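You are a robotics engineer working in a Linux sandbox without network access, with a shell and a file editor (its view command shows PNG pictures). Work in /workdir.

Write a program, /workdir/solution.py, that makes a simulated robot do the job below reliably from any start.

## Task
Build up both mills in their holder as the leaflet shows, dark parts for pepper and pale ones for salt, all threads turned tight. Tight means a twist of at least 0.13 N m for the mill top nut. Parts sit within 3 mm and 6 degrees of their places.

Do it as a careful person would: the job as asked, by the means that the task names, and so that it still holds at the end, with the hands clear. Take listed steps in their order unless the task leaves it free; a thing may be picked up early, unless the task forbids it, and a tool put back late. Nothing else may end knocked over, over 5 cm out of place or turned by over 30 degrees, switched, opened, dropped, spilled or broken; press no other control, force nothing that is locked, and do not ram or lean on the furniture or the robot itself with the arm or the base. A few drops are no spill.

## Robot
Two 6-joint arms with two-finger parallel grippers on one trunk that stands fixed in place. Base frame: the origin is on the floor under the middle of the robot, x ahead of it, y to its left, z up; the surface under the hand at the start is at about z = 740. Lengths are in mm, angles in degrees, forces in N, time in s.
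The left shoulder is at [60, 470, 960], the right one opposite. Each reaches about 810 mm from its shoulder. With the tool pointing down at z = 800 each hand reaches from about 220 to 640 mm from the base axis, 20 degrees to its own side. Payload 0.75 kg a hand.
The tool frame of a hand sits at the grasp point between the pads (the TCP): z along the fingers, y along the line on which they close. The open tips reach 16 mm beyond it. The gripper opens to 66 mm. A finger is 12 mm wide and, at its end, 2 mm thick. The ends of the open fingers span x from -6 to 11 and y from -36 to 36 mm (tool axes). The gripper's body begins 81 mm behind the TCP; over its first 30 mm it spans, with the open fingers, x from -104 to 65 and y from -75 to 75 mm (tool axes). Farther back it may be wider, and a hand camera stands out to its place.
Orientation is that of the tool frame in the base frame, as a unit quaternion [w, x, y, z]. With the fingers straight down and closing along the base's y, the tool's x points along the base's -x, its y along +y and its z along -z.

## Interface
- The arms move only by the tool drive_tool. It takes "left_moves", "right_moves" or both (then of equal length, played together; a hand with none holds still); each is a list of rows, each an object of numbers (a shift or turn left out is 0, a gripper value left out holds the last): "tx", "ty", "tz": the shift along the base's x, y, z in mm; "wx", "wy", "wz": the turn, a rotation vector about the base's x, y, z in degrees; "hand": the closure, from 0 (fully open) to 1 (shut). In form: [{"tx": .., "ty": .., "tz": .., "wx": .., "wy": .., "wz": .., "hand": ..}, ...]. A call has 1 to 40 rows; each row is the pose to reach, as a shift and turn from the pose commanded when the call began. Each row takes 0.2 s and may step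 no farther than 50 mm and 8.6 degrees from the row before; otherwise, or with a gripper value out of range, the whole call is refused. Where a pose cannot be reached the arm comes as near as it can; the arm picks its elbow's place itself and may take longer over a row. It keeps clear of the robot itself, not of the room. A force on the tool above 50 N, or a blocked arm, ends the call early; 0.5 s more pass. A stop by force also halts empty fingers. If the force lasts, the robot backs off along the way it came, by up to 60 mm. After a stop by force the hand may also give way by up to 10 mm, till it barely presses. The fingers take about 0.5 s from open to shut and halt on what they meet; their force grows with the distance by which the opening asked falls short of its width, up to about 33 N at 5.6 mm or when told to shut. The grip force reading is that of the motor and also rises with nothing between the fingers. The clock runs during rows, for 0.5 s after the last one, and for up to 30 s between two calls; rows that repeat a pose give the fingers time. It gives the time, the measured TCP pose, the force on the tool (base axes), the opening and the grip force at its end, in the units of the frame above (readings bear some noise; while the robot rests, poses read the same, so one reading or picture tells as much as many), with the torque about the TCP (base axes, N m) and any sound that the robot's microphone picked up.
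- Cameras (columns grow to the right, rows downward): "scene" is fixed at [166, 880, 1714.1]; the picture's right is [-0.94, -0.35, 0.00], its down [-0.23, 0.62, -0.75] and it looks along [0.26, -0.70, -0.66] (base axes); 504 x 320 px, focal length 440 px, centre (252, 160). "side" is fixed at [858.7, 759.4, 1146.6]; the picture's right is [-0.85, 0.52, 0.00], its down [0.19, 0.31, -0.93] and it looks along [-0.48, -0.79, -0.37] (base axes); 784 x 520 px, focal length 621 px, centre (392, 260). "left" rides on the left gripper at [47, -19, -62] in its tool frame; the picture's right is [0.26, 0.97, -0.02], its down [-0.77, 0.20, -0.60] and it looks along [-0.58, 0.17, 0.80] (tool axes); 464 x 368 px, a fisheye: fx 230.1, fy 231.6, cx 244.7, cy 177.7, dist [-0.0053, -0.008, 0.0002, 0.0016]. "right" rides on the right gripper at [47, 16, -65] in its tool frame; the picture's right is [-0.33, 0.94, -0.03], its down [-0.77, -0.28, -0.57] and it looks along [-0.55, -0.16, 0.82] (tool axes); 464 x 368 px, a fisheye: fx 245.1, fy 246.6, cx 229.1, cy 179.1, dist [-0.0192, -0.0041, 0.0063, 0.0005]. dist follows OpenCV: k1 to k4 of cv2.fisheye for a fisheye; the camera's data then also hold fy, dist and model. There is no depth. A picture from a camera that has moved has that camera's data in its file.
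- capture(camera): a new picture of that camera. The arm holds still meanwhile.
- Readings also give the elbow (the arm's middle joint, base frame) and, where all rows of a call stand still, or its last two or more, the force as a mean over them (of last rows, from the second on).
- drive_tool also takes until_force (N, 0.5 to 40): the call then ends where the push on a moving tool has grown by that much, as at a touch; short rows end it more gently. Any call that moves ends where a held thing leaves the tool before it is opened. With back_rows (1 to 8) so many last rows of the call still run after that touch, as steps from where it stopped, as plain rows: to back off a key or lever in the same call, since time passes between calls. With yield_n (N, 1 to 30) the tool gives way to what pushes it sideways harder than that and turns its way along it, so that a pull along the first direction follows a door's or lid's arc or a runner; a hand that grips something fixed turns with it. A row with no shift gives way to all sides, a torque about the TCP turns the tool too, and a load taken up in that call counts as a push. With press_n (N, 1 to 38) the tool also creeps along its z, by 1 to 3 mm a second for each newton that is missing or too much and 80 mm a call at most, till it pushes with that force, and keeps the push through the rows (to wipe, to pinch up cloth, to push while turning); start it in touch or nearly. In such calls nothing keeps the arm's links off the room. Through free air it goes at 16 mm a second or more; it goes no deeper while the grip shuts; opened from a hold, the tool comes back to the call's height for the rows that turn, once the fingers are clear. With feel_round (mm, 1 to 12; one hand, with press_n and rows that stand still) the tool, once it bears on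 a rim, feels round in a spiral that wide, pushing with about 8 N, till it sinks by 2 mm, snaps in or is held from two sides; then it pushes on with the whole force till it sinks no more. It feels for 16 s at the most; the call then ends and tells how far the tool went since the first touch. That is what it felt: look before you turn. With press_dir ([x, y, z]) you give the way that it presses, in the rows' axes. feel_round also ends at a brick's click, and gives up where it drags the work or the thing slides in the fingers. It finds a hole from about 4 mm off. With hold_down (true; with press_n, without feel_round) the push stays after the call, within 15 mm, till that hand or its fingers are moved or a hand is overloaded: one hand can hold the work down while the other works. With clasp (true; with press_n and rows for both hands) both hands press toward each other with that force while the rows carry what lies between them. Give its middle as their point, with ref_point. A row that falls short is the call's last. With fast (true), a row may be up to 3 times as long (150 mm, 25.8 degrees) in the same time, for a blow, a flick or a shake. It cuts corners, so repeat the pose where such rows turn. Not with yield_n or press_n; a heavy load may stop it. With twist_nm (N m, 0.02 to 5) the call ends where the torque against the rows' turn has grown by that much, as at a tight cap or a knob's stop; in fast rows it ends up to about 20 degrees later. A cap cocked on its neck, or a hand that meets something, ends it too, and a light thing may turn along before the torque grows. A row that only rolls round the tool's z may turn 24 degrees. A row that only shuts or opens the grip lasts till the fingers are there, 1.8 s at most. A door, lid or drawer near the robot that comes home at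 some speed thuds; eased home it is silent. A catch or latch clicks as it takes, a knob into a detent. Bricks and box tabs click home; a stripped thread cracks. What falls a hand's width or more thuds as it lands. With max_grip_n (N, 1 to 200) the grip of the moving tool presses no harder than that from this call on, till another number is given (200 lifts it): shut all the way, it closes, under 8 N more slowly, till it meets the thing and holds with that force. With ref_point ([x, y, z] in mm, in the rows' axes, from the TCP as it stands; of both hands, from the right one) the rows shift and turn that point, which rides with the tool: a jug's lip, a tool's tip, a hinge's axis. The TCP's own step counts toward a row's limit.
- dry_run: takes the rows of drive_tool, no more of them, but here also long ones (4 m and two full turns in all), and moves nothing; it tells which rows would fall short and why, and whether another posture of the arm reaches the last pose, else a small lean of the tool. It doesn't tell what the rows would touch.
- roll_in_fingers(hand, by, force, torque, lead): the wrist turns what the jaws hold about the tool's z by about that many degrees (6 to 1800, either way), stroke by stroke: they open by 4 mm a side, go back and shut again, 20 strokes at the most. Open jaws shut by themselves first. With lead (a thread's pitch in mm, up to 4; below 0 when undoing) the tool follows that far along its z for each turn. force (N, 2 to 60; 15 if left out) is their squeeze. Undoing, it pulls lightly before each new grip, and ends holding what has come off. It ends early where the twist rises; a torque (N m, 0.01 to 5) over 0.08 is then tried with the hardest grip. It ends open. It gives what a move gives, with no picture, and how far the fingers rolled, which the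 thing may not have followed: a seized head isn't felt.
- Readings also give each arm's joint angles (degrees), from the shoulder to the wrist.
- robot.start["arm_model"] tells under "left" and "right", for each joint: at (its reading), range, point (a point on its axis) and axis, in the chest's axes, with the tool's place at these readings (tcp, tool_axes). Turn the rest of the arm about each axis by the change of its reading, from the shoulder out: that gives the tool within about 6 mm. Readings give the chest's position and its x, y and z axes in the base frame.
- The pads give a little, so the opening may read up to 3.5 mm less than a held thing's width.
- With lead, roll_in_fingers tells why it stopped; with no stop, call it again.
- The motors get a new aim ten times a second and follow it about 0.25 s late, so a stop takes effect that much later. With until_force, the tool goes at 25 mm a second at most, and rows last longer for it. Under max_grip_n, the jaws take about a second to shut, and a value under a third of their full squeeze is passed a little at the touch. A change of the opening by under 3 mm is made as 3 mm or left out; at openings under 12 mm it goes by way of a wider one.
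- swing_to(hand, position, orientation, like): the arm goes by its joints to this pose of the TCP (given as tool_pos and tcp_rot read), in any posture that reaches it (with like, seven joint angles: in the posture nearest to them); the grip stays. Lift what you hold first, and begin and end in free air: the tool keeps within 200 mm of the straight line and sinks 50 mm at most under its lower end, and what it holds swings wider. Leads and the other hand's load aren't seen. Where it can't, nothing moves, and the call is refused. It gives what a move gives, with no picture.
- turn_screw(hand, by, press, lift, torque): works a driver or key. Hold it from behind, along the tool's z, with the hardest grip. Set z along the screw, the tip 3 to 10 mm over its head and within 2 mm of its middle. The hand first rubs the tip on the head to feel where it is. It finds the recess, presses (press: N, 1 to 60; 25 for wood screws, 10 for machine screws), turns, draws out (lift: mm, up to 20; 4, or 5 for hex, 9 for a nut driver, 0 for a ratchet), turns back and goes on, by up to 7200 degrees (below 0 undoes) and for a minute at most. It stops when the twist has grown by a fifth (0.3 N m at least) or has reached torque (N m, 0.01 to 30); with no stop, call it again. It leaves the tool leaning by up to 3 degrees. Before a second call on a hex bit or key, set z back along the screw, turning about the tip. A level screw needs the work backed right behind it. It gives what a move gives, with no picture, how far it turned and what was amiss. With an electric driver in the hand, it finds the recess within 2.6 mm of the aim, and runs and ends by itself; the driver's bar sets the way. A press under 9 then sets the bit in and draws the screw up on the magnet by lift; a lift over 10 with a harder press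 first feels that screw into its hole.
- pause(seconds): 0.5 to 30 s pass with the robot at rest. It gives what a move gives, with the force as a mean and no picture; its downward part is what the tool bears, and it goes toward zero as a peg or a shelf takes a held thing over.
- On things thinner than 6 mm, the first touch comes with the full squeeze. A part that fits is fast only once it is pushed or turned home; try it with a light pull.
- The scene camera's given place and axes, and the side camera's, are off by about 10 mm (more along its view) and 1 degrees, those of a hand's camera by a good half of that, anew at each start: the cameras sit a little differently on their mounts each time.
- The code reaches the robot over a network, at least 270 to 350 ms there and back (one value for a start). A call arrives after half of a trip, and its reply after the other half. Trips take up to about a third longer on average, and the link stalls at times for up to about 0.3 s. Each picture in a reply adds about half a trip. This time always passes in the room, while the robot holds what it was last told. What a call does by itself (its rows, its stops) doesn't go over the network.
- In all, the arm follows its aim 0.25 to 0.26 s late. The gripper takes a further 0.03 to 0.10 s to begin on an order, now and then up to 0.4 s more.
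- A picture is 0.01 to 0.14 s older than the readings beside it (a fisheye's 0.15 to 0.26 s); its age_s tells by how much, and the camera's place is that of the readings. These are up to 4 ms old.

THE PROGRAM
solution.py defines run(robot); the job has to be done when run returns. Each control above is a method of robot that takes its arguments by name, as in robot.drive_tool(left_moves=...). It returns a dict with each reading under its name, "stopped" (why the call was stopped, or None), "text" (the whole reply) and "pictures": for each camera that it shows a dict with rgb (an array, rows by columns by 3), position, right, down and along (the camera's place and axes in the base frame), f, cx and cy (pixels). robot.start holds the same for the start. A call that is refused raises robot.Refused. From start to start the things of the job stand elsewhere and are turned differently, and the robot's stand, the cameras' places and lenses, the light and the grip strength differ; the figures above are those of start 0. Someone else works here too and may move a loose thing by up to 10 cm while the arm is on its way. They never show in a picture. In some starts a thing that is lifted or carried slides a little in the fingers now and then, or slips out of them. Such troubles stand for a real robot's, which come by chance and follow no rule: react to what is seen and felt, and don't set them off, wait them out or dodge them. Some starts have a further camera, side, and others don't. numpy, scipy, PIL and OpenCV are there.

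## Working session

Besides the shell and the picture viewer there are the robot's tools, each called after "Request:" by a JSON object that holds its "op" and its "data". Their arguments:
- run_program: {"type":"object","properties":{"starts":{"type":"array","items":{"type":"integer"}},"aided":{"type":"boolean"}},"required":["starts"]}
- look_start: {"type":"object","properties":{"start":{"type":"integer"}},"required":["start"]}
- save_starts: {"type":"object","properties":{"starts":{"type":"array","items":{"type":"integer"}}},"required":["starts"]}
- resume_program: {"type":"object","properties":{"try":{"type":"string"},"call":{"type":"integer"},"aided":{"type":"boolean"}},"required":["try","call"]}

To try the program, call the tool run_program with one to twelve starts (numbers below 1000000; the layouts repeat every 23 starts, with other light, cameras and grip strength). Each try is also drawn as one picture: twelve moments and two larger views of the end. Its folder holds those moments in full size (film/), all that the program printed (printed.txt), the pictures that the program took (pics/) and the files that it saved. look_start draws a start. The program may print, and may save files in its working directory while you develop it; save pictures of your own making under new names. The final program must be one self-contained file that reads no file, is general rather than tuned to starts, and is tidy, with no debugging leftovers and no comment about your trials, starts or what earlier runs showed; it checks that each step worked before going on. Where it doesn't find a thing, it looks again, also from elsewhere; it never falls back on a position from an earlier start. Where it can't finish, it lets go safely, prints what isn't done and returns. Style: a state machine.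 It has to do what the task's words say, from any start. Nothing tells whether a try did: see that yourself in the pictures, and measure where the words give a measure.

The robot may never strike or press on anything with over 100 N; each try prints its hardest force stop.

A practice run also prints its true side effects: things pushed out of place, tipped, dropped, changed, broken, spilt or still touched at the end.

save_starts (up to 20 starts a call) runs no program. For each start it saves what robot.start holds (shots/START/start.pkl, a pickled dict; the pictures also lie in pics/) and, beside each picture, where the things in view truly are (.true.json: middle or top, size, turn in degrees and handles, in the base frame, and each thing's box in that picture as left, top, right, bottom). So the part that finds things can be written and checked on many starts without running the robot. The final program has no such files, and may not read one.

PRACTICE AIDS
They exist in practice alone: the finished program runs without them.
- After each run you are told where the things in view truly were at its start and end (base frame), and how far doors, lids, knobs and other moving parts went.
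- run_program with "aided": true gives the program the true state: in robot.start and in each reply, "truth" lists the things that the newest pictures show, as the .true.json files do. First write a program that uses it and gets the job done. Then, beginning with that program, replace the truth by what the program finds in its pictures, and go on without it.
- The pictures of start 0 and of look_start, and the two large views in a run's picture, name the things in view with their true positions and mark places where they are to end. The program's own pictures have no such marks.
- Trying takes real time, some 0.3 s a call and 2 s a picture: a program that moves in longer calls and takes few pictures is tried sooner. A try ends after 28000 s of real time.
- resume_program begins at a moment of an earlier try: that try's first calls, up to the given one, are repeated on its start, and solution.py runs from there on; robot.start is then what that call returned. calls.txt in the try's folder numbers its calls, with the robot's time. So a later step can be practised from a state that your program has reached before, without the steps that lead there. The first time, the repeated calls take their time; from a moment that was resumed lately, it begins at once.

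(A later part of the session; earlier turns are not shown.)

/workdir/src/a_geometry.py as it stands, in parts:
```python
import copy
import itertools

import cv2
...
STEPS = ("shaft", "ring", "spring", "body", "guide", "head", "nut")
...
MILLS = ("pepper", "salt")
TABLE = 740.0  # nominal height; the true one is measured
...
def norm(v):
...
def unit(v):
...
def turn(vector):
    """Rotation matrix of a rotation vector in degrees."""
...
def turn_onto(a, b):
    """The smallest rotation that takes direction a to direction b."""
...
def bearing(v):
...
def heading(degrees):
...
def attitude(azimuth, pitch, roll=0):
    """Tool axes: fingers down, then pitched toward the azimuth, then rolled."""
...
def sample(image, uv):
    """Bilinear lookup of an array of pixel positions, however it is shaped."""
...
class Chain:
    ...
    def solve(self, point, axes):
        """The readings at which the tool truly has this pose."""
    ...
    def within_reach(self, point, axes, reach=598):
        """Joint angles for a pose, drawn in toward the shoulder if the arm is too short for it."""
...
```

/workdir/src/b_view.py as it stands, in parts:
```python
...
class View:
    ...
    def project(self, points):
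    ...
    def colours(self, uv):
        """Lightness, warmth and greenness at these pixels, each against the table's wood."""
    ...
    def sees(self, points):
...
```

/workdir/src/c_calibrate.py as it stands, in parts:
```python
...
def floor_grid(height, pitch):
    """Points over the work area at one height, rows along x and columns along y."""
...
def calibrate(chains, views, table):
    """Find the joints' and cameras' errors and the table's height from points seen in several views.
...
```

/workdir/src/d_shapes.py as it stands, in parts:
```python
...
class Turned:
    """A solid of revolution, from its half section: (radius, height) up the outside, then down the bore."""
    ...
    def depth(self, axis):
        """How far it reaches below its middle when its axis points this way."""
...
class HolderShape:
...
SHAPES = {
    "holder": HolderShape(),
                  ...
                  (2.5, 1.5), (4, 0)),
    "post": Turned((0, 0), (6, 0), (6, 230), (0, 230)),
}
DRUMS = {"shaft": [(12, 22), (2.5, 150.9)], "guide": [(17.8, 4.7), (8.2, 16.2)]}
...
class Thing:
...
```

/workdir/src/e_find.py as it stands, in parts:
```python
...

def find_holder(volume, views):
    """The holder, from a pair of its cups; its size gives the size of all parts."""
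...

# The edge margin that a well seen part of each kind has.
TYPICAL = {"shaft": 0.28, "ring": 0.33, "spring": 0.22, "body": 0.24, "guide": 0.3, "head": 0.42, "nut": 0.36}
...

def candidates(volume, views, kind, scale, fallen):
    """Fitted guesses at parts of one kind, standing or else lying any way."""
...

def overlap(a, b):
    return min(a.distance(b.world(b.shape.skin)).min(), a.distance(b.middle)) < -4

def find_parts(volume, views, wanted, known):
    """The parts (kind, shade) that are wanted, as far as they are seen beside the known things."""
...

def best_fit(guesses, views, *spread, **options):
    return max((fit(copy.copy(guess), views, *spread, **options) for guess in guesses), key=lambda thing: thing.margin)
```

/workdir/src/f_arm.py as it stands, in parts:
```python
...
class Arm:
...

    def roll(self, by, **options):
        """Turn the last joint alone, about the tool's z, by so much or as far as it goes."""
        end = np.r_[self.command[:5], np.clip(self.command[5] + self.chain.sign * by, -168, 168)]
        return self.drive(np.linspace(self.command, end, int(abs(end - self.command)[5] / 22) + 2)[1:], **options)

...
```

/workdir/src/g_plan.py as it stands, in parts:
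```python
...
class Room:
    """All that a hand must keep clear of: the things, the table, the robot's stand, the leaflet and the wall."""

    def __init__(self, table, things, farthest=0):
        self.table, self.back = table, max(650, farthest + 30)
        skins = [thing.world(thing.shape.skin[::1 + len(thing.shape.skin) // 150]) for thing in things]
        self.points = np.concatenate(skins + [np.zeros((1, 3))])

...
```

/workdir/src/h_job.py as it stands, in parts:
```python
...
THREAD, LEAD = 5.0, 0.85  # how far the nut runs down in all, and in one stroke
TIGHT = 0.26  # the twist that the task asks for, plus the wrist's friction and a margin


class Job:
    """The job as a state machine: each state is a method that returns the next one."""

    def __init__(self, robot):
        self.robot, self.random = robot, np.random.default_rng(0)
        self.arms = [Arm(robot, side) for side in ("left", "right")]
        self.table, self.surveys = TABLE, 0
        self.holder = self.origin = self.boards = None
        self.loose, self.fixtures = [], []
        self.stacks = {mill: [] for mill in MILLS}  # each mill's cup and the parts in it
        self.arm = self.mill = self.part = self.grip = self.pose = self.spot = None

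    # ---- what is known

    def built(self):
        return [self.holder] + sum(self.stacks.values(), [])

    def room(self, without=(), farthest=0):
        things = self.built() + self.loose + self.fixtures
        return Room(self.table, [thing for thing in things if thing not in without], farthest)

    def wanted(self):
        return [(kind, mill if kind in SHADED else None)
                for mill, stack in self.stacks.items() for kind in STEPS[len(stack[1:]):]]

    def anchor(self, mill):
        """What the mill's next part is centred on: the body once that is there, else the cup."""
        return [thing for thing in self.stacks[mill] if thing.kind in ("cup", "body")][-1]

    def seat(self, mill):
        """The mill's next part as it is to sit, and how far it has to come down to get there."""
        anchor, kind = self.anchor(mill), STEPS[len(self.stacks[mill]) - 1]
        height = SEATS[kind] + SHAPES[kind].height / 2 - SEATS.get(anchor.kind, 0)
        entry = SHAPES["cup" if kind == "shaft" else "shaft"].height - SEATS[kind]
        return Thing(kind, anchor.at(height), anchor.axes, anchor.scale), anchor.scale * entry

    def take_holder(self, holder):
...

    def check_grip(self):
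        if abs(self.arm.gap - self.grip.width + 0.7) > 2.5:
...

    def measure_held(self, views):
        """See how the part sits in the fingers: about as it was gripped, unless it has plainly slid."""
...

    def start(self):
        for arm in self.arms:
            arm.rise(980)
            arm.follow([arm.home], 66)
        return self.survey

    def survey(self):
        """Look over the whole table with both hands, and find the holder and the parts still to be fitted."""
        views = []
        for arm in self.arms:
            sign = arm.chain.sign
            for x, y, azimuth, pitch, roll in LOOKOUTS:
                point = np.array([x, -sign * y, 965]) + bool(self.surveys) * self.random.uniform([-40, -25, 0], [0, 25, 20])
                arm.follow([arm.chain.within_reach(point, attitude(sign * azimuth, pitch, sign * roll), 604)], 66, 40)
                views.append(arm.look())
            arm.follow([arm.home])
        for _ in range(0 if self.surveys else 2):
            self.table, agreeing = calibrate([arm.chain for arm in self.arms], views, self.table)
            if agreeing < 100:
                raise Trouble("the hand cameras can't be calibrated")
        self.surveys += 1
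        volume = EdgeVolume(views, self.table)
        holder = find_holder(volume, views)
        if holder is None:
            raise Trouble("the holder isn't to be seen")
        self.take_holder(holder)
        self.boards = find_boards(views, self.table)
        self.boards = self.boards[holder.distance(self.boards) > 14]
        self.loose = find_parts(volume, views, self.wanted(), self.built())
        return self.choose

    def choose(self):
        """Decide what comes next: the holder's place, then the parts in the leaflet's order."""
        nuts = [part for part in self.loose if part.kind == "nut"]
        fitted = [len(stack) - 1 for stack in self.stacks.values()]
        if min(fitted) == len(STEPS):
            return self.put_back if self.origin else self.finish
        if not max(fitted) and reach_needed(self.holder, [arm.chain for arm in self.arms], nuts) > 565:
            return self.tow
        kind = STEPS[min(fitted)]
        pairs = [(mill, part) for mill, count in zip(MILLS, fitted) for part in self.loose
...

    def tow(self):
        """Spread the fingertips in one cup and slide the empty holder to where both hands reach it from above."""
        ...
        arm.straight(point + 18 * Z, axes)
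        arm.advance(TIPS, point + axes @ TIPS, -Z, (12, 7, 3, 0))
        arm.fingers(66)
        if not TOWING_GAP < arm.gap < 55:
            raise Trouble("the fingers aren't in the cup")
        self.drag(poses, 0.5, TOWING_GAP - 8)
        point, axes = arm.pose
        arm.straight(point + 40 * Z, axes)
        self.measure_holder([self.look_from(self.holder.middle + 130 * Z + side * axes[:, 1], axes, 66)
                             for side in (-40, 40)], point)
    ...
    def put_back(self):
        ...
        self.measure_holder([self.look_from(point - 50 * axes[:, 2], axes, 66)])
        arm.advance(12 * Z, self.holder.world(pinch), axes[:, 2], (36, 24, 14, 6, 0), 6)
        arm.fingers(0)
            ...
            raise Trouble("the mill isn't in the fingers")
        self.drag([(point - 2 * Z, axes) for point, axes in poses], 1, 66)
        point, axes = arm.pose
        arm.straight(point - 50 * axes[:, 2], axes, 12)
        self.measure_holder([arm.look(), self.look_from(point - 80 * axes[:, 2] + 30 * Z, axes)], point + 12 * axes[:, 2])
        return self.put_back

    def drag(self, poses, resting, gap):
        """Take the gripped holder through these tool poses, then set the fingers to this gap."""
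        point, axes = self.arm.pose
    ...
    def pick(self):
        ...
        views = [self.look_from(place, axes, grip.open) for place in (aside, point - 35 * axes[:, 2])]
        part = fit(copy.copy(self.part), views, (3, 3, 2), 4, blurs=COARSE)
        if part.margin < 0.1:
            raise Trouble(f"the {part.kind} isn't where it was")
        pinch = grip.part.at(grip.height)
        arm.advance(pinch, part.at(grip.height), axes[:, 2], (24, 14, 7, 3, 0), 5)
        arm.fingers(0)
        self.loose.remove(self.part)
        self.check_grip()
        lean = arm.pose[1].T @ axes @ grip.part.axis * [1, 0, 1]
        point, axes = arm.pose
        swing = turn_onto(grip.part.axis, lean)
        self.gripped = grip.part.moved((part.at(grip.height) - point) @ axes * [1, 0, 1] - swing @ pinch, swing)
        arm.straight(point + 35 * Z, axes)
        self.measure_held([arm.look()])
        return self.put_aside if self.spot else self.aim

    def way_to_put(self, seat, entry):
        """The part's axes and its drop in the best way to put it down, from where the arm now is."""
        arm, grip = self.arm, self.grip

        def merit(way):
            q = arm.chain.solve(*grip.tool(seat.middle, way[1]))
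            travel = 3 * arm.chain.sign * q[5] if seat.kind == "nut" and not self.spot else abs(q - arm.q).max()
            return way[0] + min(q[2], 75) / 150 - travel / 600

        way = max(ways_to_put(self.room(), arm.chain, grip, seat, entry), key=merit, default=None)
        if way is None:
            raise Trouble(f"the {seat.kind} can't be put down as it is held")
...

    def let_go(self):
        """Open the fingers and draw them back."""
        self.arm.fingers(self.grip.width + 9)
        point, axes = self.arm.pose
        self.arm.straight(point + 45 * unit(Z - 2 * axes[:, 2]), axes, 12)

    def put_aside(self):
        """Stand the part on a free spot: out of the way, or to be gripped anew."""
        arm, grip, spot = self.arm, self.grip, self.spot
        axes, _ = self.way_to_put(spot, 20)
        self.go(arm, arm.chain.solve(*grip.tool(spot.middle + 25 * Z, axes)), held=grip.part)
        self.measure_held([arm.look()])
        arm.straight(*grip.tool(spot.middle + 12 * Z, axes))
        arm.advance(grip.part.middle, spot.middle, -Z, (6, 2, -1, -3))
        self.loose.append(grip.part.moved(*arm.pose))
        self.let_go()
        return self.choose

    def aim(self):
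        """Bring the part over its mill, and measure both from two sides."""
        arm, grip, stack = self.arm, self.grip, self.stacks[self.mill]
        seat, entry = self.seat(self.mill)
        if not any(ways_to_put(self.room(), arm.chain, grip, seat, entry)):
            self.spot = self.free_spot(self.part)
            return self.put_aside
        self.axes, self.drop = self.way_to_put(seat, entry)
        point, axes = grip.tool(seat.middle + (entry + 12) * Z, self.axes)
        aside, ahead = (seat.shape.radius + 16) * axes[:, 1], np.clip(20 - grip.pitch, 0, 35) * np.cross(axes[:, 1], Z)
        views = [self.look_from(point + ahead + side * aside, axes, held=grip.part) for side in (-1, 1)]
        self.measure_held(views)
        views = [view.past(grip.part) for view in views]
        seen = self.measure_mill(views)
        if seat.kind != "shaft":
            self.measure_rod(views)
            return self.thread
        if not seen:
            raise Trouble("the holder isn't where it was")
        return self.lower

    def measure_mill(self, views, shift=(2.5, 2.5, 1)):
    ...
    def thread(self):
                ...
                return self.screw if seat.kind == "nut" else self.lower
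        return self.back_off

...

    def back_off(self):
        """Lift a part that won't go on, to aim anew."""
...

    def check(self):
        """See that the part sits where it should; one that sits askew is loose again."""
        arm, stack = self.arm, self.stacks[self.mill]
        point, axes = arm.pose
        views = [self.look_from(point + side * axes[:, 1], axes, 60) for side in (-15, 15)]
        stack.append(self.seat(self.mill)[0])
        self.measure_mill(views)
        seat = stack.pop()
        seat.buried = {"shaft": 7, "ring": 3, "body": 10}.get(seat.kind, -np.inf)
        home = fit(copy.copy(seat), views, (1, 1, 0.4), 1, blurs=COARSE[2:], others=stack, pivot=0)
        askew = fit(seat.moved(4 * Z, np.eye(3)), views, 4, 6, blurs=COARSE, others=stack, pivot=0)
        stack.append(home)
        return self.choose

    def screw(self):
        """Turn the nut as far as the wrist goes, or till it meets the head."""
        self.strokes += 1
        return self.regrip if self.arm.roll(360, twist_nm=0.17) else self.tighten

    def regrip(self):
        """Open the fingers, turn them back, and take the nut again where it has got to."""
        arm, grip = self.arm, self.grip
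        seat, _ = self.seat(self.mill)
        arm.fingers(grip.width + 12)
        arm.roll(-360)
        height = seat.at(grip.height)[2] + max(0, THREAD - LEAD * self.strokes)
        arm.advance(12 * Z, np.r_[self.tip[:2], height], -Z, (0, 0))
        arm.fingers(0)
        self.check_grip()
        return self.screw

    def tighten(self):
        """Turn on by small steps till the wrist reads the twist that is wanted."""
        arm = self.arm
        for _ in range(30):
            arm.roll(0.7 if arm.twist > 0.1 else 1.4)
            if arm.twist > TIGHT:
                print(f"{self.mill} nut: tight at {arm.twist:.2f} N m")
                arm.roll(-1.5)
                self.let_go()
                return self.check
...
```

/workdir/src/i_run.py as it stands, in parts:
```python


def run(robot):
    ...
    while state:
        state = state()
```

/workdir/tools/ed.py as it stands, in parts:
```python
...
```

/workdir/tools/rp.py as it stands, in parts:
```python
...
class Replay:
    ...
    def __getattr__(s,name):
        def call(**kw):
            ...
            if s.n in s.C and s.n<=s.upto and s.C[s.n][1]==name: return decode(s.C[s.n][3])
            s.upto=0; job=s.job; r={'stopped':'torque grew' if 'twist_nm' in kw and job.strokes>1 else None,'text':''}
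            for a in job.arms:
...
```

View /workdir/view/a.png

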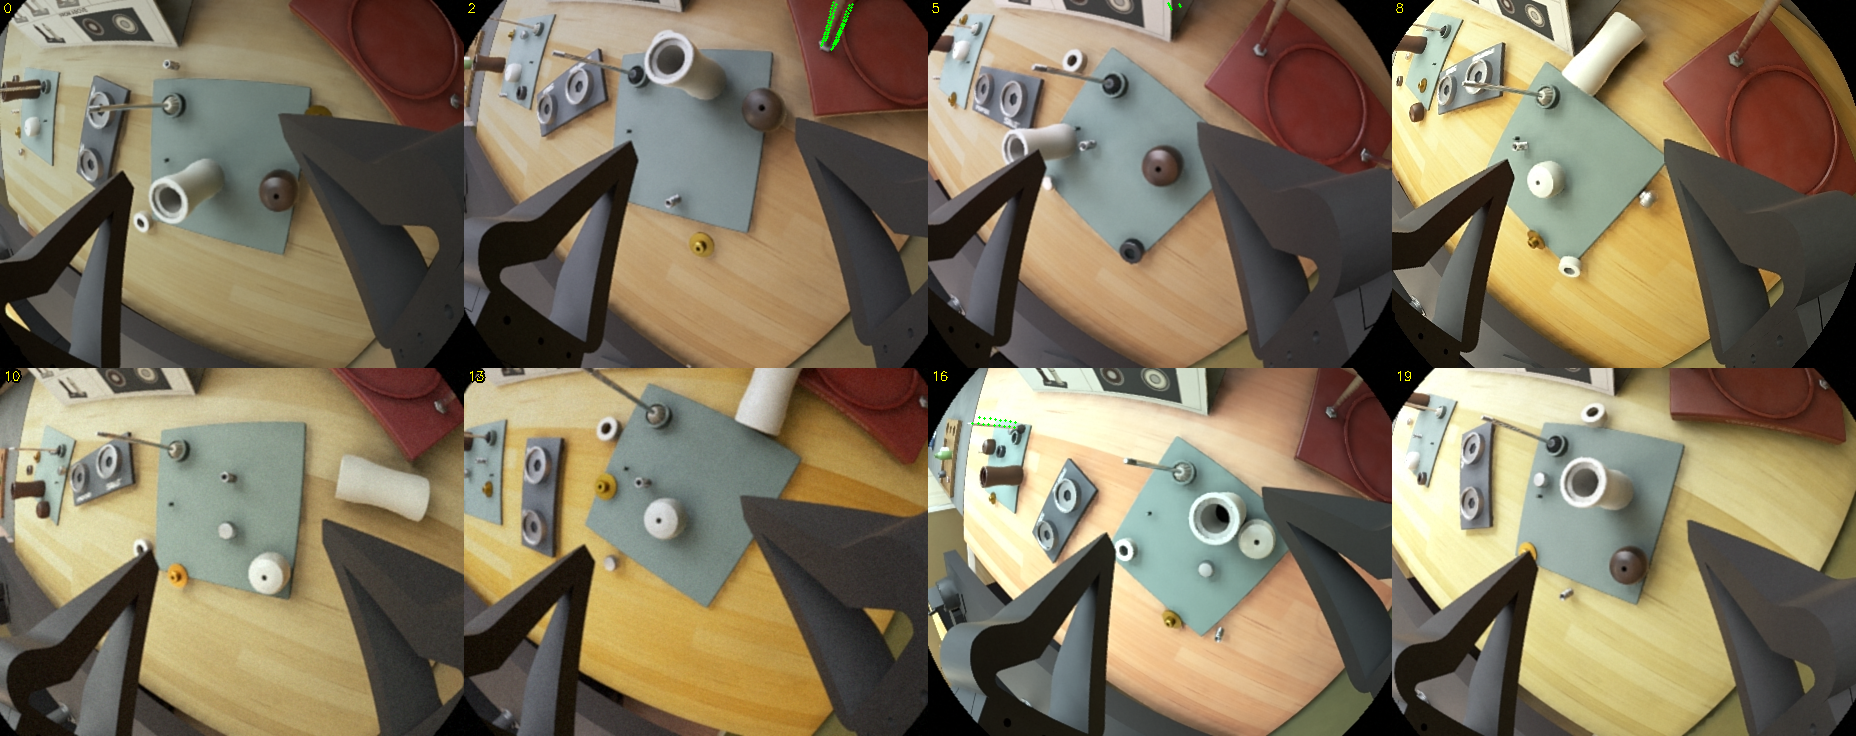

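```bash
cd /workdir/tools && python - <<'E'
from ed import *
rep('a_geometry.py','import copy\nimport itertools\n','import collections\nimport copy\nimport itertools\n')
rep('d_shapes.py','''    "post": Turned((0, 0), (6, 0), (6, 230), (0, 230)),\n''','')
sub('e_find.py','def find_holder','# The edge margin','''def find_holder(volume, views, before=None):
    """The holder, from a pair of its cups or from where it was before; its size gives the size of all parts."""
    cups = [middle for middle, _ in volume.search(HolderShape.CUP, 1.01, [(21.5, np.eye(3))], 8)]
    guesses, found = [copy.copy(before)] if before else [], []
    for pepper, salt in itertools.permutations(cups, 2):
        scale, axes = norm(salt - pepper) / 104.6, turn(bearing(salt - pepper) * Z)
        if 0.9 < scale < 1.12 and (not before or axes[:, 0] @ before.axes[:, 0] > 0):
            guesses.append(Thing("holder", (pepper + salt) / 2 - axes @ [0, 5.5, 21.5], axes, before.scale if before else scale))
    for holder in guesses:
        near = nearest_views(views, holder.middle, 14)
        if near:
            found.append(fit(holder, near, 3, 0, stretch=0 if before else 0.02, spin=2))
    return max((holder for holder in found if holder.margin > 0.13), key=lambda holder: holder.margin, default=None)


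''')
sub('e_find.py','def candidates','def overlap','''def guesses_at(volume, kind, scale, fallen):
    """Guesses at parts of one kind, standing or else lying any way."""
    shape = SHAPES[kind]
    ways = [np.eye(3)]
    if fallen:
        tilts = {"shaft": [94], "body": [72, 90, 108], "guide": [20, 128], "head": [20, 90, 165]}.get(kind, [20, 90])
        ways = [turn(tilt * heading(a)) for tilt in tilts for a in np.arange(0, 360, min(30, 500 / shape.height))]
        ways.append(turn(180 * X))
    if kind == "shaft" and not fallen:
        guesses = [(foot + (base + 75.5) * scale * Z, ways[0]) for foot in volume.rods(12) for base in (0, 7.7)]
    else:
        poses = [(scale * shape.depth(axes[:, 2]) + base, axes) for axes in ways for base in (0, 4, 8)]
        guesses = volume.search(shape, scale, poses, 25 if shape.radius < 12 else 12)
    if fallen:
        guesses += [(middle, axes @ turn(180 * X)) for middle, axes in guesses]
    return [Thing(kind, middle, axes, scale) for middle, axes in guesses if kind != "spring" or axes[2, 2] > -0.5]


def weigh(guesses, views, table):
    """Fit these guesses to the nearest views: (how sure, part) for each."""
    for guess in guesses:
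        near = nearest_views(views, guess.middle)
        if len(near) > 1:
            tilt = 12 if guess.tilt > 10 or guess.kind in ("ring", "guide", "head") else 3
            thing = fit(Thing(guess.kind, guess.middle, guess.axes, guess.scale), near, 4, tilt, blurs=(3, 2, 1.4, 1, 0.6))
            if thing.tilt < min(20, 140 / thing.shape.radius):
                thing = fit(Thing(thing.kind, thing.middle, np.eye(3), thing.scale), near, 2, 0, blurs=(1, 0.6))
            yield judge(thing, near, table), thing


''')
sub('e_find.py','def find_parts','def best_fit','''def find_parts(volume, views, wanted, known, before, misses):
    """The wanted parts (kind, shade) that are seen beside the known things; one counts less where a grip missed it."""
    pool, doubtful = list(weigh(before, views, volume.table)), wanted

    def rank(entry):
        sure, thing = entry
        return 0.3 * sum(miss.kind == thing.kind and norm(miss.middle - thing.middle) < 15 for miss in misses) - sure

    for fallen in (False, True):
        for kind in {kind for kind, _ in doubtful}:
            pool += weigh(guesses_at(volume, kind, known[0].scale, fallen), views, volume.table)
        found, missing, doubtful = [], list(wanted), list(wanted)
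        for sure, thing in sorted(pool, key=rank):
            name = thing.kind, thing.shade
            if sure > 0.3 and name in missing and not any(overlap(other, thing) for other in known + found):
                thing.sure = sure
                found.append(thing)
                missing.remove(name)
                if sure > 0.6:
                    doubtful.remove(name)
    return found


def find_cover(views, table):
    """Points of the table that grey boards cover, and points in the space over the red stand, which has posts."""
    points = floor_grid(table + 4, 8)
    red = np.ma.array([view.colours(view.project(points)) @ [0, 0.5, -1] for view in views],
                      mask=[~view.sees(points) | (norm(points - view.eye) > 480) for view in views])
    red = np.ma.median(red, 0).filled(0)
    board, wood = np.percentile(red[:65, 20:-15], [5, 60])
    boards = points[cv2.morphologyEx(np.uint8(red < 0.6 * board + 0.4 * wood), cv2.MORPH_OPEN, np.ones((3, 3))) > 0]
    stand = points[::2, ::2][cv2.erode(np.uint8(red > wood + 0.25), np.ones((5, 5)))[::2, ::2] > 0]
    return boards, np.concatenate([stand + height * Z for height in range(20, 240, 40)])


''')
E
cd /workdir; tools/py <<'E'
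ims=[]
for s in [0,1,2,3,5,7,8,10,13,16,17,19]:
    V,z,T,ch=load(s); b,st=find_cover(V,z); P=floor_grid(z+4,3)
    im=np.ma.median(np.ma.array([sample(v.rgb,v.project(P)) for v in V],mask=[np.repeat((~v.sees(P)|(norm(P-v.eye)>480))[...,None],3,2) for v in V]),0).filled(0).astype(np.uint8).copy()
    for pts,c in((b,(0,0,255)),(st,(0,255,0))):
        for p in pts: i,j,_=((p-P[0,0])/3).astype(int); im[i,j]=c
    ims.append(label(im[::-1,::-1],f'{s} {len(st)}'))
grid(ims,4)
E
```

```text
(no output)
```

View /workdir/view/a.png

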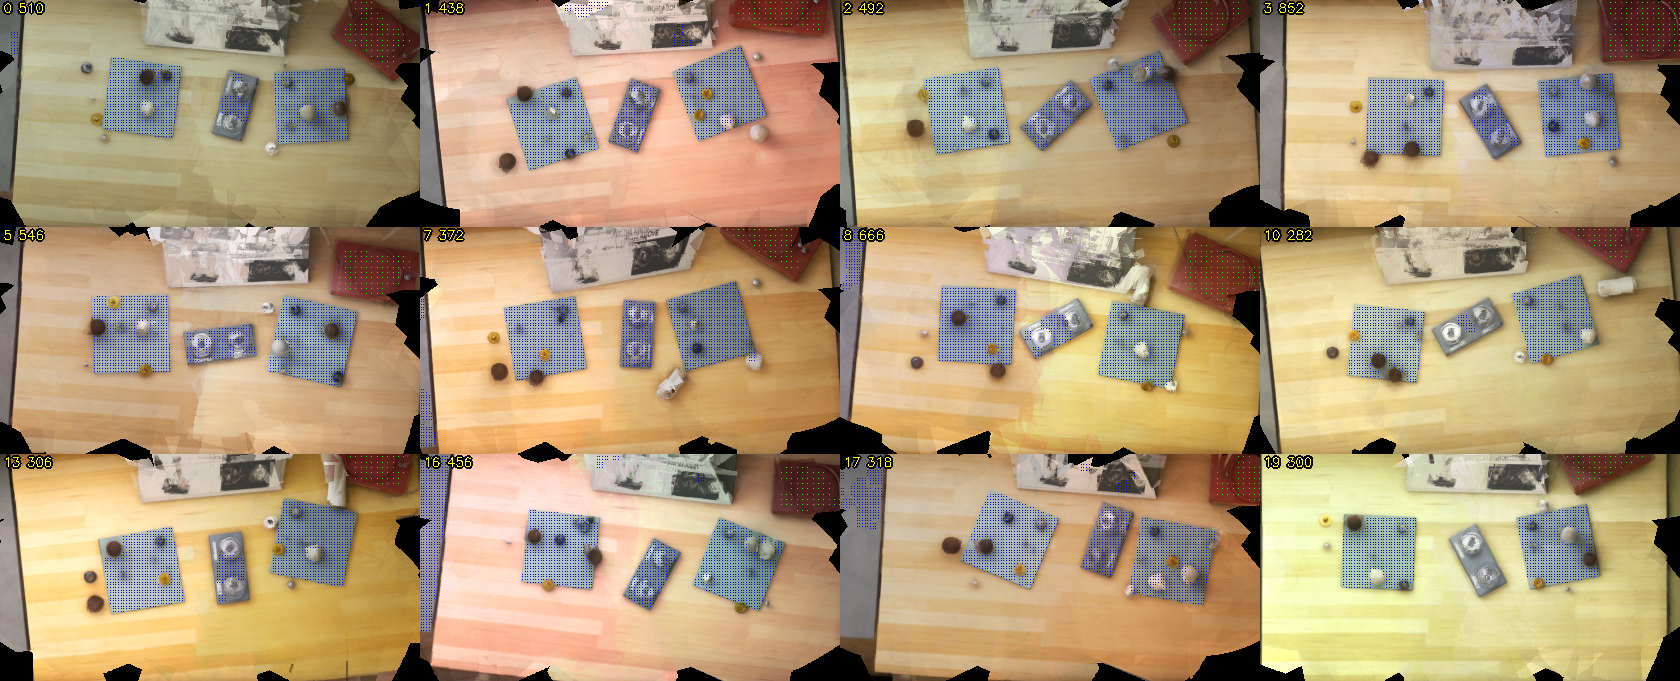

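```bash
cd /workdir/tools && python - <<'E'
from ed import *
rep('g_plan.py','''    """All that a hand must keep clear of: the things, the table, the robot's stand, the leaflet and the wall."""

    def __init__(self, table, things, farthest=0):''','''    """All that a hand must keep clear of: things, other points, the table, the robot, the leaflet and the wall."""

    def __init__(self, table, things, points, farthest):''')
rep('g_plan.py','np.concatenate(skins + [np.zeros((1, 3))])','np.concatenate(skins + [points, np.zeros((1, 3))])')
sub('h_job.py','class Job:','    def wanted','''class Job:
    """The job as a state machine: each state is a method that returns the next one."""

    def __init__(self, robot):
        self.robot, self.random = robot, np.random.default_rng(0)
        self.arms = [Arm(robot, side) for side in ("left", "right")]
        self.visits = collections.Counter()  # of each state, since the last part went on
        self.table = self.holder = self.origin = self.boards = self.fixtures = None
        self.stacks = {mill: [] for mill in MILLS}  # each mill's cup and the parts in it
        self.loose, self.misses = [], []
        self.arm = self.mill = self.part = self.grip = self.pose = self.spot = None  # the plan for one part
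        self.axes = self.drop = self.tip = None  # how it is to go on, and the tip of its shaft
        self.gripped = None  # the part in the tool frame, while it is carried
        self.release = None  # the gap that frees the fingers, while they are round something
        self.offered = False  # whether the part may have got onto its mill
        self.strokes = 0

    def step(self, state):
        """Run one state and return the next."""
        self.visits[state.__name__] += 1
        try:
            return state()
        except (Trouble, self.robot.Refused, ValueError) as trouble:
            print(f"{state.__name__}: {trouble}")
            return self.recover if state != self.finish else None

    # ---- what is known

    def built(self):
        return [self.holder] + sum(self.stacks.values(), [])

    def room(self, without=(), farthest=0):
        things = [thing for thing in self.built() + self.loose if thing not in without]
        return Room(self.table, things, self.fixtures, farthest)

''')
sub('h_job.py','    def check_grip','    def measure_held','''    def holds(self):
        return abs(self.arm.gap - self.grip.width + 0.7) < 2.5

    def check_grip(self):
        if not self.holds():
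            raise Trouble(f"the {self.part.kind} isn't in the fingers")

''')
sub('h_job.py','    def start(self)','    def tow(self)','''    def start(self):
        self.park()
        return self.survey

    def park(self):
        for arm in self.arms:
            arm.rise(990)
            arm.follow([arm.home], 66)

    def survey(self):
        """Look over the whole table with both hands, and find the holder and the parts still to be fitted."""
        views, again = [], self.holder is not None or self.visits["survey"] > 1
        for arm in self.arms:
            sign = arm.chain.sign
            for x, y, azimuth, pitch, roll in LOOKOUTS:
                point = np.array([x, -sign * y, 965]) + again * self.random.uniform([-40, -25, 0], [0, 25, 15])
                arm.follow([arm.chain.within_reach(point, attitude(sign * azimuth, pitch, sign * roll), 604)], 66, 40)
                views.append(arm.look())
            arm.follow([arm.home])
        for _ in range(0 if self.holder else 2):
            self.table, agreeing = calibrate([arm.chain for arm in self.arms], views, self.table or TABLE)
            if agreeing < 100:
                raise Trouble("the hand cameras can't be calibrated")
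        volume = EdgeVolume(views, self.table)
        holder = find_holder(volume, views, self.holder)
        if holder is None:
            raise Trouble("the holder isn't to be seen")
        self.take_holder(holder)
        self.loose = find_parts(volume, views, self.wanted(), self.built(), self.loose, self.misses)
        if self.boards is None:
            boards, stand = find_cover(views, self.table)
            rims = [part.at(13) + 16 * heading(np.arange(0, 360, 20)) for part in self.loose if part.kind == "shaft"]
            self.boards, self.fixtures = boards[holder.distance(boards) > 14], np.concatenate([stand] + rims)
        return self.choose

    def choose(self):
        """Decide what comes next: the holder's place, then the parts in the leaflet's order."""
        nuts = [part for part in self.loose if part.kind == "nut"]
        fitted = [len(stack) - 1 for stack in self.stacks.values()]
        if min(fitted) == len(STEPS):
            return self.put_back if self.origin else self.finish
        if not max(fitted) and reach_needed(self.holder, [arm.chain for arm in self.arms], nuts) > 565 + 5 * self.visits["tow"]:
            return self.tow
        kind = STEPS[min(fitted)]
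        pairs = [(mill, part) for mill, count in zip(MILLS, fitted) for part in self.loose
                 if count == min(fitted) and part.kind == kind and part.shade in (mill, None)]
        if not pairs:
            raise Trouble(f"a {kind} isn't to be seen")
        plans = []
        for mill, part in pairs:
            room = self.room([part], part.middle[0])
            choices = [grip for grip in grips(part) if kind != "nut" or not grip.pitch]
            plans.append(best_transfer(room, self.arms, part, *self.seat(mill), choices, self.random) + (mill, part))
        score, *plan = max(plans, key=lambda plan: plan[0])
        self.mill, self.part = plan[-2:]
        if score < 0.5 - 0.3 * self.visits["rearrange"]:
            return self.rearrange
        self.arm, self.grip, self.pose, self.spot = plan[:3] + [None]
        return self.pick

    def rearrange(self):
        """Plan to put a part that can't go straight to its mill on a free spot, or else the part that is in its way."""
        part = self.part
        near = sorted(self.loose, key=lambda other: norm(other.middle - part.middle))
        for count in range(len(near) if self.visits["rearrange"] < 15 else 0):
            room = self.room(near[:count + 1], part.middle[0])
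            for self.spot in self.free_spots(part):
                _, *plan = best_transfer(room, self.arms, part, self.spot, 20, grips(part), self.random)
                if plan:
                    self.arm, self.grip, self.pose, self.part = plan + [near[count]]
                    return self.rearrange if count else self.pick
        raise Trouble(f"the {part.kind} can't be gripped")

    def free_spots(self, part):
        """The part on a free piece of the table close to an arm: upright, then ever more tipped toward that arm."""
        side = np.sign(part.middle[1] + self.random.normal(0, 40 * self.visits["put_aside"]))
        taken = np.r_[self.boards, self.room([part]).points][:, :2]
        spot = max(self.random.uniform([290, 150], [400, 430], (60, 2)) * [1, side], key=lambda spot: norm(taken - spot).min())
        for tilt in (0, 30, 90, part.tilt):
            axes = turn(tilt * heading(bearing(spot - [60, 470 * side]) - 90))
            yield Thing(part.kind, np.r_[spot, self.table + part.scale * part.shape.depth(axes[:, 2])], axes, part.scale)

''')
rep('h_job.py','''        arm.advance(TIPS, point + axes @ TIPS, -Z, (12, 7, 3, 0))
''','''        self.release = TOWING_GAP - 8
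        arm.advance(TIPS, point + axes @ TIPS, -Z, (12, 7, 3, 0))
''')
rep('h_job.py','''        self.drag(poses, 0.5, TOWING_GAP - 8)
        point, axes = arm.pose
        arm.straight(point + 40 * Z, axes)
''','''        self.drag(poses, 0.5)
        point, axes = arm.pose
        self.let_go()
''')
rep('h_job.py','''        arm.advance(12 * Z, self.holder.world(pinch)''','''        self.release = 66
        arm.advance(12 * Z, self.holder.world(pinch)''')
rep('h_job.py','''poses], 1, 66)
        point, axes = arm.pose
        arm.straight(point - 50 * axes[:, 2], axes, 12)
''','''poses], 1)
        point, axes = arm.pose
        self.let_go()
''')
rep('h_job.py','''    def drag(self, poses, resting, gap):
        """Take the gripped holder through these tool poses, then set the fingers to this gap."""''','''    def drag(self, poses, resting):
        """Take the gripped holder through these tool poses."""''')
rep('h_job.py','''        self.take_holder(holder)
        self.arm.fingers(gap)
''','''        self.take_holder(holder)
''')
sub('h_job.py','        part = fit(copy.copy(self.part), views, (3, 3, 2)','    def way_to_put','''        part = fit(copy.copy(self.part), views, (3, 3, 2), 4, blurs=COARSE)
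        self.misses.append(self.part)
        if part.margin < 0.1:
            raise Trouble(f"the {part.kind} isn't where it was")
        pinch, self.release = grip.part.at(grip.height), grip.width + 9
        arm.advance(pinch, part.at(grip.height), axes[:, 2], (24, 14, 7, 3, 0), 5)
        arm.fingers(0)
        self.check_grip()
        self.loose.remove(self.misses.pop())
        lean = arm.pose[1].T @ axes @ grip.part.axis * [1, 0, 1]
        point, axes = arm.pose
        swing = turn_onto(grip.part.axis, lean)
        self.gripped = grip.part.moved((part.at(grip.height) - point) @ axes * [1, 0, 1] - swing @ pinch, swing)
        self.visits["aim"] = 0
        return self.lift

    def lift(self):
        """Lift the part off the table, or off a shaft that it won't go down, and see how it sits."""
        seat, entry = self.seat(self.mill)
        point, axes = self.arm.pose
        below = seat.middle + (entry + 12) * Z - self.arm.where(self.gripped.middle)
        rise = below[2] if norm(below[:2]) < 25 else min(35, self.table + 160 - point[2])
        self.arm.straight(point + max(rise, 0) * Z, axes, 12)
        self.measure_held([self.arm.look()])
        return self.put_aside if self.spot or self.visits["aim"] > 2 else self.aim

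''')
sub('h_job.py','    def let_go','        self.axes, self.drop = self.way_to_put','''    def let_go(self):
        """Free the fingers and draw them back."""
        gap, self.release, self.gripped = self.release, None, None
        self.arm.fingers(gap)
        point, axes = self.arm.pose
        self.arm.straight(point + 45 * unit(Z - 2 * axes[:, 2]), axes, 12)

    def put_aside(self):
        """Set the part down on a free spot: out of the way, or to be gripped anew."""
        arm, grip, room, self.offered = self.arm, self.grip, self.room(), False
        for spot in filter(None, [self.spot, *self.free_spots(grip.part.moved(*arm.pose))]):
            if any(ways_to_put(room, arm.chain, grip, spot, 20)):
                break
        axes, _ = self.way_to_put(spot, 20)
        self.go(arm, arm.chain.solve(*grip.tool(spot.middle + 25 * Z, axes)), held=grip.part)
        self.measure_held([arm.look()])
        arm.straight(*grip.tool(spot.middle + 12 * Z, axes))
        arm.advance(grip.part.middle, spot.middle, -Z, (6, 2, -1, -3))
        self.loose.append(grip.part.moved(*arm.pose))
        self.let_go()
        return self.choose if spot.tilt < 10 else self.start

    def aim(self):
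        """Bring the part over its mill, and measure both from two sides."""
        arm, grip = self.arm, self.grip
        seat, entry = self.seat(self.mill)
        if not any(ways_to_put(self.room(), arm.chain, grip, seat, entry)):
            return self.put_aside
''')
rep('h_job.py','''        seen = self.measure_mill(views)
        if seat.kind != "shaft":
            self.measure_rod(views)
            return self.thread
        if not seen:
            raise Trouble("the holder isn't where it was")
        return self.lower
''','''        if not self.measure_mill(views) and seat.kind == "shaft":
            raise Trouble("the holder isn't where it was")
        if seat.kind != "shaft":
            self.measure_rod(views)
        self.offered = True
        return self.lower if seat.kind == "shaft" else self.thread
''')
s=open('../src/h_job.py').read().replace('return self.back_off','return self.lift'); open('../src/h_job.py','w').write(s)
rep('h_job.py','''"""What the mill's next part is centred on: the body once that is there, else the cup."""''','''"""What the mill's next part is centred on: the topmost of its cup, body and head."""''')
rep('h_job.py','in ("cup", "body")][-1]','in ("cup", "body", "head")][-1]')
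sub('h_job.py','    def back_off',None,'''    def check(self):
        """See that the part sits where it should; one that sits askew is loose again."""
        arm, stack, self.offered = self.arm, self.stacks[self.mill], False
        seat, _ = self.seat(self.mill)
        point, axes = self.grip.tool(seat.middle + self.drop * Z, self.axes)
        point = point + 45 * unit(Z - 2 * axes[:, 2])
        views = [self.look_from(point + side * axes[:, 1], axes, 60) for side in (-15, 15)]
        stack.append(seat)
        self.measure_mill(views)
        seat = stack.pop()
        seat.buried = {"shaft": 7, "ring": 3, "body": 10}.get(seat.kind, -np.inf)
        home = fit(copy.copy(seat), views, (1, 1, 0.4), 1, blurs=COARSE[2:], others=stack, pivot=0)
        askew = fit(seat.moved(4 * Z, np.eye(3)), views, 4, 6, blurs=COARSE, others=stack, pivot=0)
        off = askew.middle[2] - home.middle[2] > 3.5 or askew.tilt > 7 and seat.kind != "spring"
        if off and askew.margin > max(0.2, home.margin + 0.05):
            askew.shade = self.part.shade
            self.loose.append(askew)
            return self.choose
        if home.margin < 0.1:
            raise Trouble(f"the {seat.kind} isn't on its mill")
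        if seat.kind == "nut" and self.strokes is not None:
            return self.regrip
        stack.append(home)
        self.visits.clear()
        if seat.kind == "nut":
            self.measure_holder(views, home.middle)
        return self.choose

    def screw(self):
        """Turn the nut as far as the wrist goes, or till it meets the head; slowly when that is near."""
        self.gripped, self.strokes = None, self.strokes + 1
        if self.strokes > 12:
            raise Trouble("the nut doesn't get tight")
        return self.regrip if self.arm.roll(360, 22 if self.strokes <= 5 else 7, twist_nm=0.17) else self.tighten

    def regrip(self):
        """Open the fingers, turn them back, and take the nut again where it has got to."""
        arm, grip = self.arm, self.grip
        seat, _ = self.seat(self.mill)
        self.release = grip.width + 12
        arm.fingers(self.release)
        arm.roll(-360)
        pinch = np.r_[self.tip[:2], seat.at(grip.height)[2] + max(0, THREAD - LEAD * self.strokes)]
        arm.advance(12 * Z, pinch, -Z, np.r_[np.arange(0, (arm.where(12 * Z) - pinch)[2], 10)[:0:-1], 0, 0])
        arm.fingers(0)
        self.check_grip()
        return self.screw

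    def tighten(self):
        """Turn on by small steps till the wrist reads the full twist, or keeps reading enough as the holder turns along."""
        arm, twists = self.arm, [0] * 6
        while len(twists) < 45 and arm.chain.sign * arm.command[5] < 167:
            arm.roll(0.7 if twists[-1] > 0.12 else 1.5)
            twists.append(arm.twist)
            if twists[-1] > TIGHT or np.mean(twists[-6:]) > ENOUGH:
                print(f"{self.mill} nut: tight at {max(twists):.2f} N m")
                self.strokes = None
                arm.roll(-1)
                self.let_go()
                return self.check
        return self.regrip

    def recover(self):
        """Get the hand free, without dropping what it carries, to see anew how things stand."""
        if self.gripped and self.holds() and self.visits["recover"] < PATIENCE + 3:
            self.spot = next(self.free_spots(self.part))
            return self.lift
        if self.release:
            self.let_go()
        if self.visits["recover"] > PATIENCE:
            return self.finish
        return self.check if self.offered else self.start

    def finish(self):
        """Say how far the job has got, and take the hands away."""
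        for mill, stack in self.stacks.items():
            left = ", ".join(STEPS[len(stack[1:]):])
            print(f"{mill} mill:", f"not done, still to be fitted: {left}" if left else "built up and tight")
        self.park()
''')
rep('h_job.py','''TIGHT = 0.26  # the twist that the task asks for, plus the wrist's friction and a margin
''','''TIGHT, ENOUGH = 0.28, 0.21  # twists to read: what the task asks for, with room for the wrist's friction and noise
PATIENCE = 8  # recoveries for one part
''')
rep('f_arm.py','def roll(self, by, **options)','def roll(self, by, step=22, **options)')
rep('f_arm.py','[5] / 22) + 2)','[5] / step) + 2)')
rep('i_run.py','state = state()','state = job.step(state)')
s=open('rp.py').read().replace("job.strokes>1","job.strokes>1"); open('rp.py','w').write(s)
E
cat > t_plan.py <<'E'
# planner-only run of the job on true layouts: t_plan.py [-x] starts
from rp import *
def make(s,rnd,hard=False):
    class R: start=START
    job=Job(R); job.random=rnd
    T=json.load(open(f'/workdir/data/layout{s}.json')); h=T[0]; k=h['size'][0]/200; job.table=h['foot_top_z'][0]
    job.take_holder(Thing('holder',[*h['centre'][:2],job.table],turn(h['yaw']*Z),k)); B=[]
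    F=pickle.load(open(f'/workdir/data/found{s}.pkl','rb')) if os.path.exists(f'/workdir/data/found{s}.pkl') else []
    for t in T[1:]:
        if kind_of(t['name']):
            th=Thing(kind_of(t['name']),t['centre'],turn(rnd.uniform(0,360)*Z)@turn(t.get('tilt',0)*Y),k); th.shade=next((m for m in MILLS if m in t['name']),None)
            for f in F:
                if f[0]==th.kind and norm(f[1]-th.middle)<20 and th.tilt>40: th.axes=f[2]
            if hard and rnd.random()<.3:
                th.axes=turn(rnd.uniform(0,360)*Z)@turn(rnd.choice({'shaft':[94],'spring':[90],'guide':[128,180]}.get(th.kind,[90,180]))*Y); th.middle[2]+=job.table+4-th.floor
            job.loose.append(th)
        elif 'board' in t['name']: B.append(np.array([(x,y,0) for x in range(-112,113,8) for y in range(-112,113,8)])@turn(t['yaw']*Z).T+[*t['centre'][:2],job.table+4])
    job.boards=np.concatenate(B); job.fixtures=np.zeros((0,3)); return job
if __name__=='__main__':
  hard='-x' in sys.argv
  for s in [int(a) for a in sys.argv[1:] if a!='-x']:
    job=make(s,np.random.default_rng(s),hard); o=[]; t0=time.time(); state=job.choose
    try:
      while True:
        n=state.__name__; job.visits[n]+=1
        if n=='tow':
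            room=job.room(job.built()); tr=tow_tracks(room,job.arms,job.holder,job.boards,[p for p in job.loose if p.kind=='nut'],job.random); arm,poses=hold_by_cup(room,job.arms,tr)
            job.origin=job.origin or job.holder; p,A=poses[0]; job.take_holder(job.holder.moved(-p@A,A.T).moved(*poses[-1])); o.append(f'tow{job.holder.middle[:2].round()}'); state=job.choose
        elif n=='pick':
            p=job.part; job.loose.remove(p); o.append(f'{p.kind[:2]}{job.grip.pitch}'+(f'L{p.tilt:.0f}' if p.tilt>40 else '')+(f'>A{job.spot.tilt:.0f}' if job.spot else ''))
            if job.spot:
                job.visits['put_aside']+=1; job.spot.shade=p.shade; job.loose.append(job.spot)
                if job.spot.tilt<40: job.spot.axes=np.eye(3); job.spot.middle[2]+=job.table-job.spot.floor
            else: job.stacks[job.mill].append(job.seat(job.mill)[0]); job.visits.clear()
            state=job.choose
        elif n in('put_back','finish'): break
        else: state=state()
    except Trouble as e: o.append(f'FAIL {e} {job.part.middle if job.part else ""}')
    print(s,round(time.time()-t0),*o,flush=True)
E
ls ../data/layout* | tr '\n' ' ' | sed 's/..\/data\/layout//g; s/.json//g'; export OMP_NUM_THREADS=1; (timeout 560 python t_plan.py 0 1 2 3 5 6 7 8 9 10 11 > /tmp/a.txt 2>&1 &  timeout 560 python t_plan.py 12 13 14 16 17 18 19 20 21 22 27 38 > /tmp/b.txt 2>&1; wait); cat /tmp/a.txt /tmp/b.txt
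```

```text
0 1 10 11 12 13 14 16 17 18 19 2 20 21 22 23 24 25 26 27 28 3 38 5 6 7 8 9 0 5 tow[311. -17.] sh42 sh48 ri20 ri20 sp30 sp30 bo10 bo20 gu30 gu20 he10 he10 nu0 nu0
1 5 tow[321. -24.] sh42 sh42 ri30 ri30 sp30 sp30 bo10 bo10 gu20 gu20 he10 he10 nu0 nu-30>A0 nu0
2 4 tow[316.  17.] sh42 sh42 ri42 bo10>A0 ri36 sp36 sp30 bo10 bo20 gu0 gu10 he10 he10 nu0 nu0
3 5 tow[316. -37.] sh48 sh30 ri30 ri30 sp36 sp20 bo10 bo10 gu20 gu20 he10 he10 nu0 nu0
5 5 tow[312.   2.] sh42 sh42 ri30 ri-15 sp36 sp20 bo10 bo10 gu20 gu20 he10 he10 nu0 nu0
6 5 tow[322. -10.] sh42 sh30 ri30 ri30 sp30 sp30 bo20 bo20 gu20 gu20 he10 he10 nu0 nu0
7 3 FAIL no way to draw the holder nearer 
8 5 tow[302.   6.] sh42 sh48 ri30 ri30 sp30 bo10>A0 sp30 bo20 FAIL the body can't be gripped [ 676. -301.  770.]
9 6 tow[320.  -1.] sh42 sh36 ri30 ri30 sp30 sp30 bo10 bo20 gu20 gu0 he10 he10 nu0 nu0>A0 nu0>A0 nu0>A0 nu0>A0 nu0>A0 nu0>A0 nu0>A0 nu10>A0 FAIL the nut can't be gripped [293.4 421.  758.8]
10 2 FAIL no way to draw the holder nearer 
11 6 tow[311. -27.] sh42 sh48 ri30 ri30 sp30 sp30 bo10 bo42 gu20 gu30 he10 he20 nu36>A0 nu0 nu-15>A0 nu0
12 6 tow[315. -19.] sh42 sh42 ri30 ri30 sp30 sp30 bo10 bo10 gu20 gu20 he10 he10 nu0 nu0
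13 5 tow[310. -21.] sh42 sh42 ri30 ri30 sp30 sp20 bo20 FAIL the body can't be gripped [ 749. -406.  782.]
14 6 tow[317. -20.] sh42 sh42 ri30 ri30 sp30 sp30 bo20 bo30 gu20 gu20 he10 he10 nu0 nu0>A0 nu10>A0 nu-15>A0 nu0>A0 nu10>A0 nu10>A0 nu10>A0 nu0>A0 nu0>A0 nu0>A0 nu10>A0 nu10>A0 FAIL the nut can't be gripped [332.9 424.4 752.8]
16 5 tow[324.   3.] sh48 sh42 ri30 ri20 sp30 sp30 bo10 bo20 gu30 gu20 he10 he20 nu0 nu42>A0 nu0
17 3 FAIL no way to draw the holder nearer 
18 2 FAIL no way to draw the holder nearer 
19 3 FAIL no way to draw the holder nearer 
20 5 tow[308. -35.] sh42 sh42 ri36 ri30 sp30 sp30 bo10 bo10 gu20 gu20 he10 he10 nu0 nu0
21 5 tow[315. -40.] sh42 sh48 ri30 ri30 sp30 sp36 bo10 bo20 gu0 gu20 he10 he20 nu0 nu0
22 2 FAIL no way to draw the holder nearer 
27 5 tow[302. -20.] sh42 sh42 ri30 ri30 sp30 sp42 bo10 bo60L90 gu30 gu20 he10 he10 nu0 nu20>A0 nu0
38 6 tow[318. -21.] sh42 sh42 ri30 ri10 sp30 sp36 bo10 bo-70L90 gu20 gu20 he10 he10 nu0 nu10>A0 nu0>A0 nu0>A0 nu0>A0 nu0>A0 nu0>A0 nu10>A0 nu0>A0 nu0>A0 nu0>A0 nu0>A0 nu0>A0 nu0>A0 nu0>A0 FAIL the nut can't be gripped [396.  422.9 740.9]
```

```bash
cd /workdir; tools/py <<'E'
from t_plan import *
for s in (7,10,17,18,19,22):
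    job=make(s,np.random.default_rng(s)); room=job.room(job.built()); H=job.holder
    tr=tow_tracks(room,job.arms,H,job.boards,[p for p in job.loose if p.kind=='nut'],job.random); t=tr[0]
    print(s,H.middle,bearing(H.axes[:,0]),'->',t[-1].middle,reach_needed(t[-1],[a.chain for a in job.arms],[p for p in job.loose if p.kind=='nut']))
    for arm in job.arms:
        for cup in HolderShape.CUPS.values():
            o=[]
            for pitch in (0,18,36):
                axes=attitude(bearing(t[0].world(cup)-arm.chain.shoulder),pitch); P=riding(t,t[0].world(cup)-axes@TIPS,axes)
                o.append((pitch,round(min(arm.chain.slack(arm.chain.solve(*p)) for p in P)),round(min(room.clearance(arm.chain,*p,32) for p in P),1)))
            print('   ',arm.side,round(norm((t[0].world(cup)-arm.chain.shoulder)[:2])),*[tuple(map(float,x)) for x in o])
E
```

```text
7 [540. -50. 739.] -3.0000000000000004 -> [309.6 -31.  739. ] 533.7480122945643
    left 667 (0.0, -11.0, -3.5) (18.0, -7.0, -23.4) (36.0, -2.0, -43.6)
    left 742 (0.0, -12.0, 32.1) (18.0, -12.0, 28.2) (36.0, -15.0, 20.3)
    right 606 (0.0, -11.0, -2.4) (18.0, 14.0, -23.4) (36.0, -6.0, -49.8)
    right 680 (0.0, -11.0, 27.0) (18.0, -12.0, 20.3) (36.0, -1.0, -2.9)
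10 [557. -28. 741.] -61.0 -> [300.4 -18.8 741. ] 535.3714563076462
    left 656 (0.0, -11.0, 0.3) (18.0, 0.0, -20.8) (36.0, -4.0, -28.0)
    left 754 (0.0, -11.0, 32.3) (18.0, -12.0, 18.1) (36.0, -15.0, -1.8)
    right 683 (0.0, -11.0, 0.3) (18.0, -12.0, -19.2) (36.0, 1.0, -26.1)
    right 661 (0.0, -11.0, 31.6) (18.0, -3.0, 20.5) (36.0, -4.0, -3.0)
17 [ 595. -204.  745.] -20.0 -> [323.3 -16.5 745. ] 536.6644863644598
    left 812 (0.0, -11.0, 1.7) (18.0, -12.0, -9.1) (36.0, -14.0, -13.9)
    left 904 (0.0, -11.0, -17.6) (18.0, -12.0, -4.5) (36.0, -14.0, -2.7)
    right 566 (0.0, 9.0, 1.7) (18.0, 20.0, -22.4) (36.0, -7.0, -35.7)
    right 640 (0.0, -11.0, -36.5) (18.0, 6.0, 1.7) (36.0, 1.0, 3.8)
18 [557.  -3. 730.] -95.0 -> [273.4  10.5 730. ] 518.581504369848
    left 658 (0.0, -12.0, 1.6) (18.0, -2.0, -21.1) (36.0, -4.0, -28.8)
    left 725 (0.0, -12.0, 1.6) (18.0, -13.0, -22.5) (36.0, -9.0, -31.0)
    right 727 (0.0, -12.0, 1.6) (18.0, -13.0, -16.4) (36.0, -11.0, -23.1)
    right 647 (0.0, -12.0, 1.6) (18.0, 3.0, -22.5) (36.0, -6.0, -32.9)
19 [537. -53. 735.] -152.0 -> [320.7   7.4 735. ] 534.8511294025304
    left 728 (0.0, -12.0, 32.6) (18.0, -13.0, 28.1) (36.0, -11.0, 22.8)
    left 702 (0.0, -12.0, 0.6) (18.0, -13.0, -18.6) (36.0, 0.0, -25.5)
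    right 683 (0.0, -12.0, 32.6) (18.0, -13.0, 28.1) (36.0, 1.0, 22.8)
    right 582 (0.0, 3.0, 0.6) (18.0, 15.0, -17.5) (36.0, -8.0, -24.2)
22 [575. -98. 732.] 33.0 -> [324.5   1.3 732. ] 531.5863131243002
    left 755 (0.0, -12.0, 1.1) (18.0, -13.0, -19.6) (36.0, -16.0, -26.4)
    left 771 (0.0, -12.0, 7.9) (18.0, -13.0, 27.9) (36.0, -16.0, 19.1)
    right 583 (0.0, 3.0, 1.1) (18.0, 15.0, -21.7) (36.0, -9.0, -29.0)
    right 688 (0.0, -12.0, 1.4) (18.0, -13.0, 28.5) (36.0, 3.0, 19.5)
```

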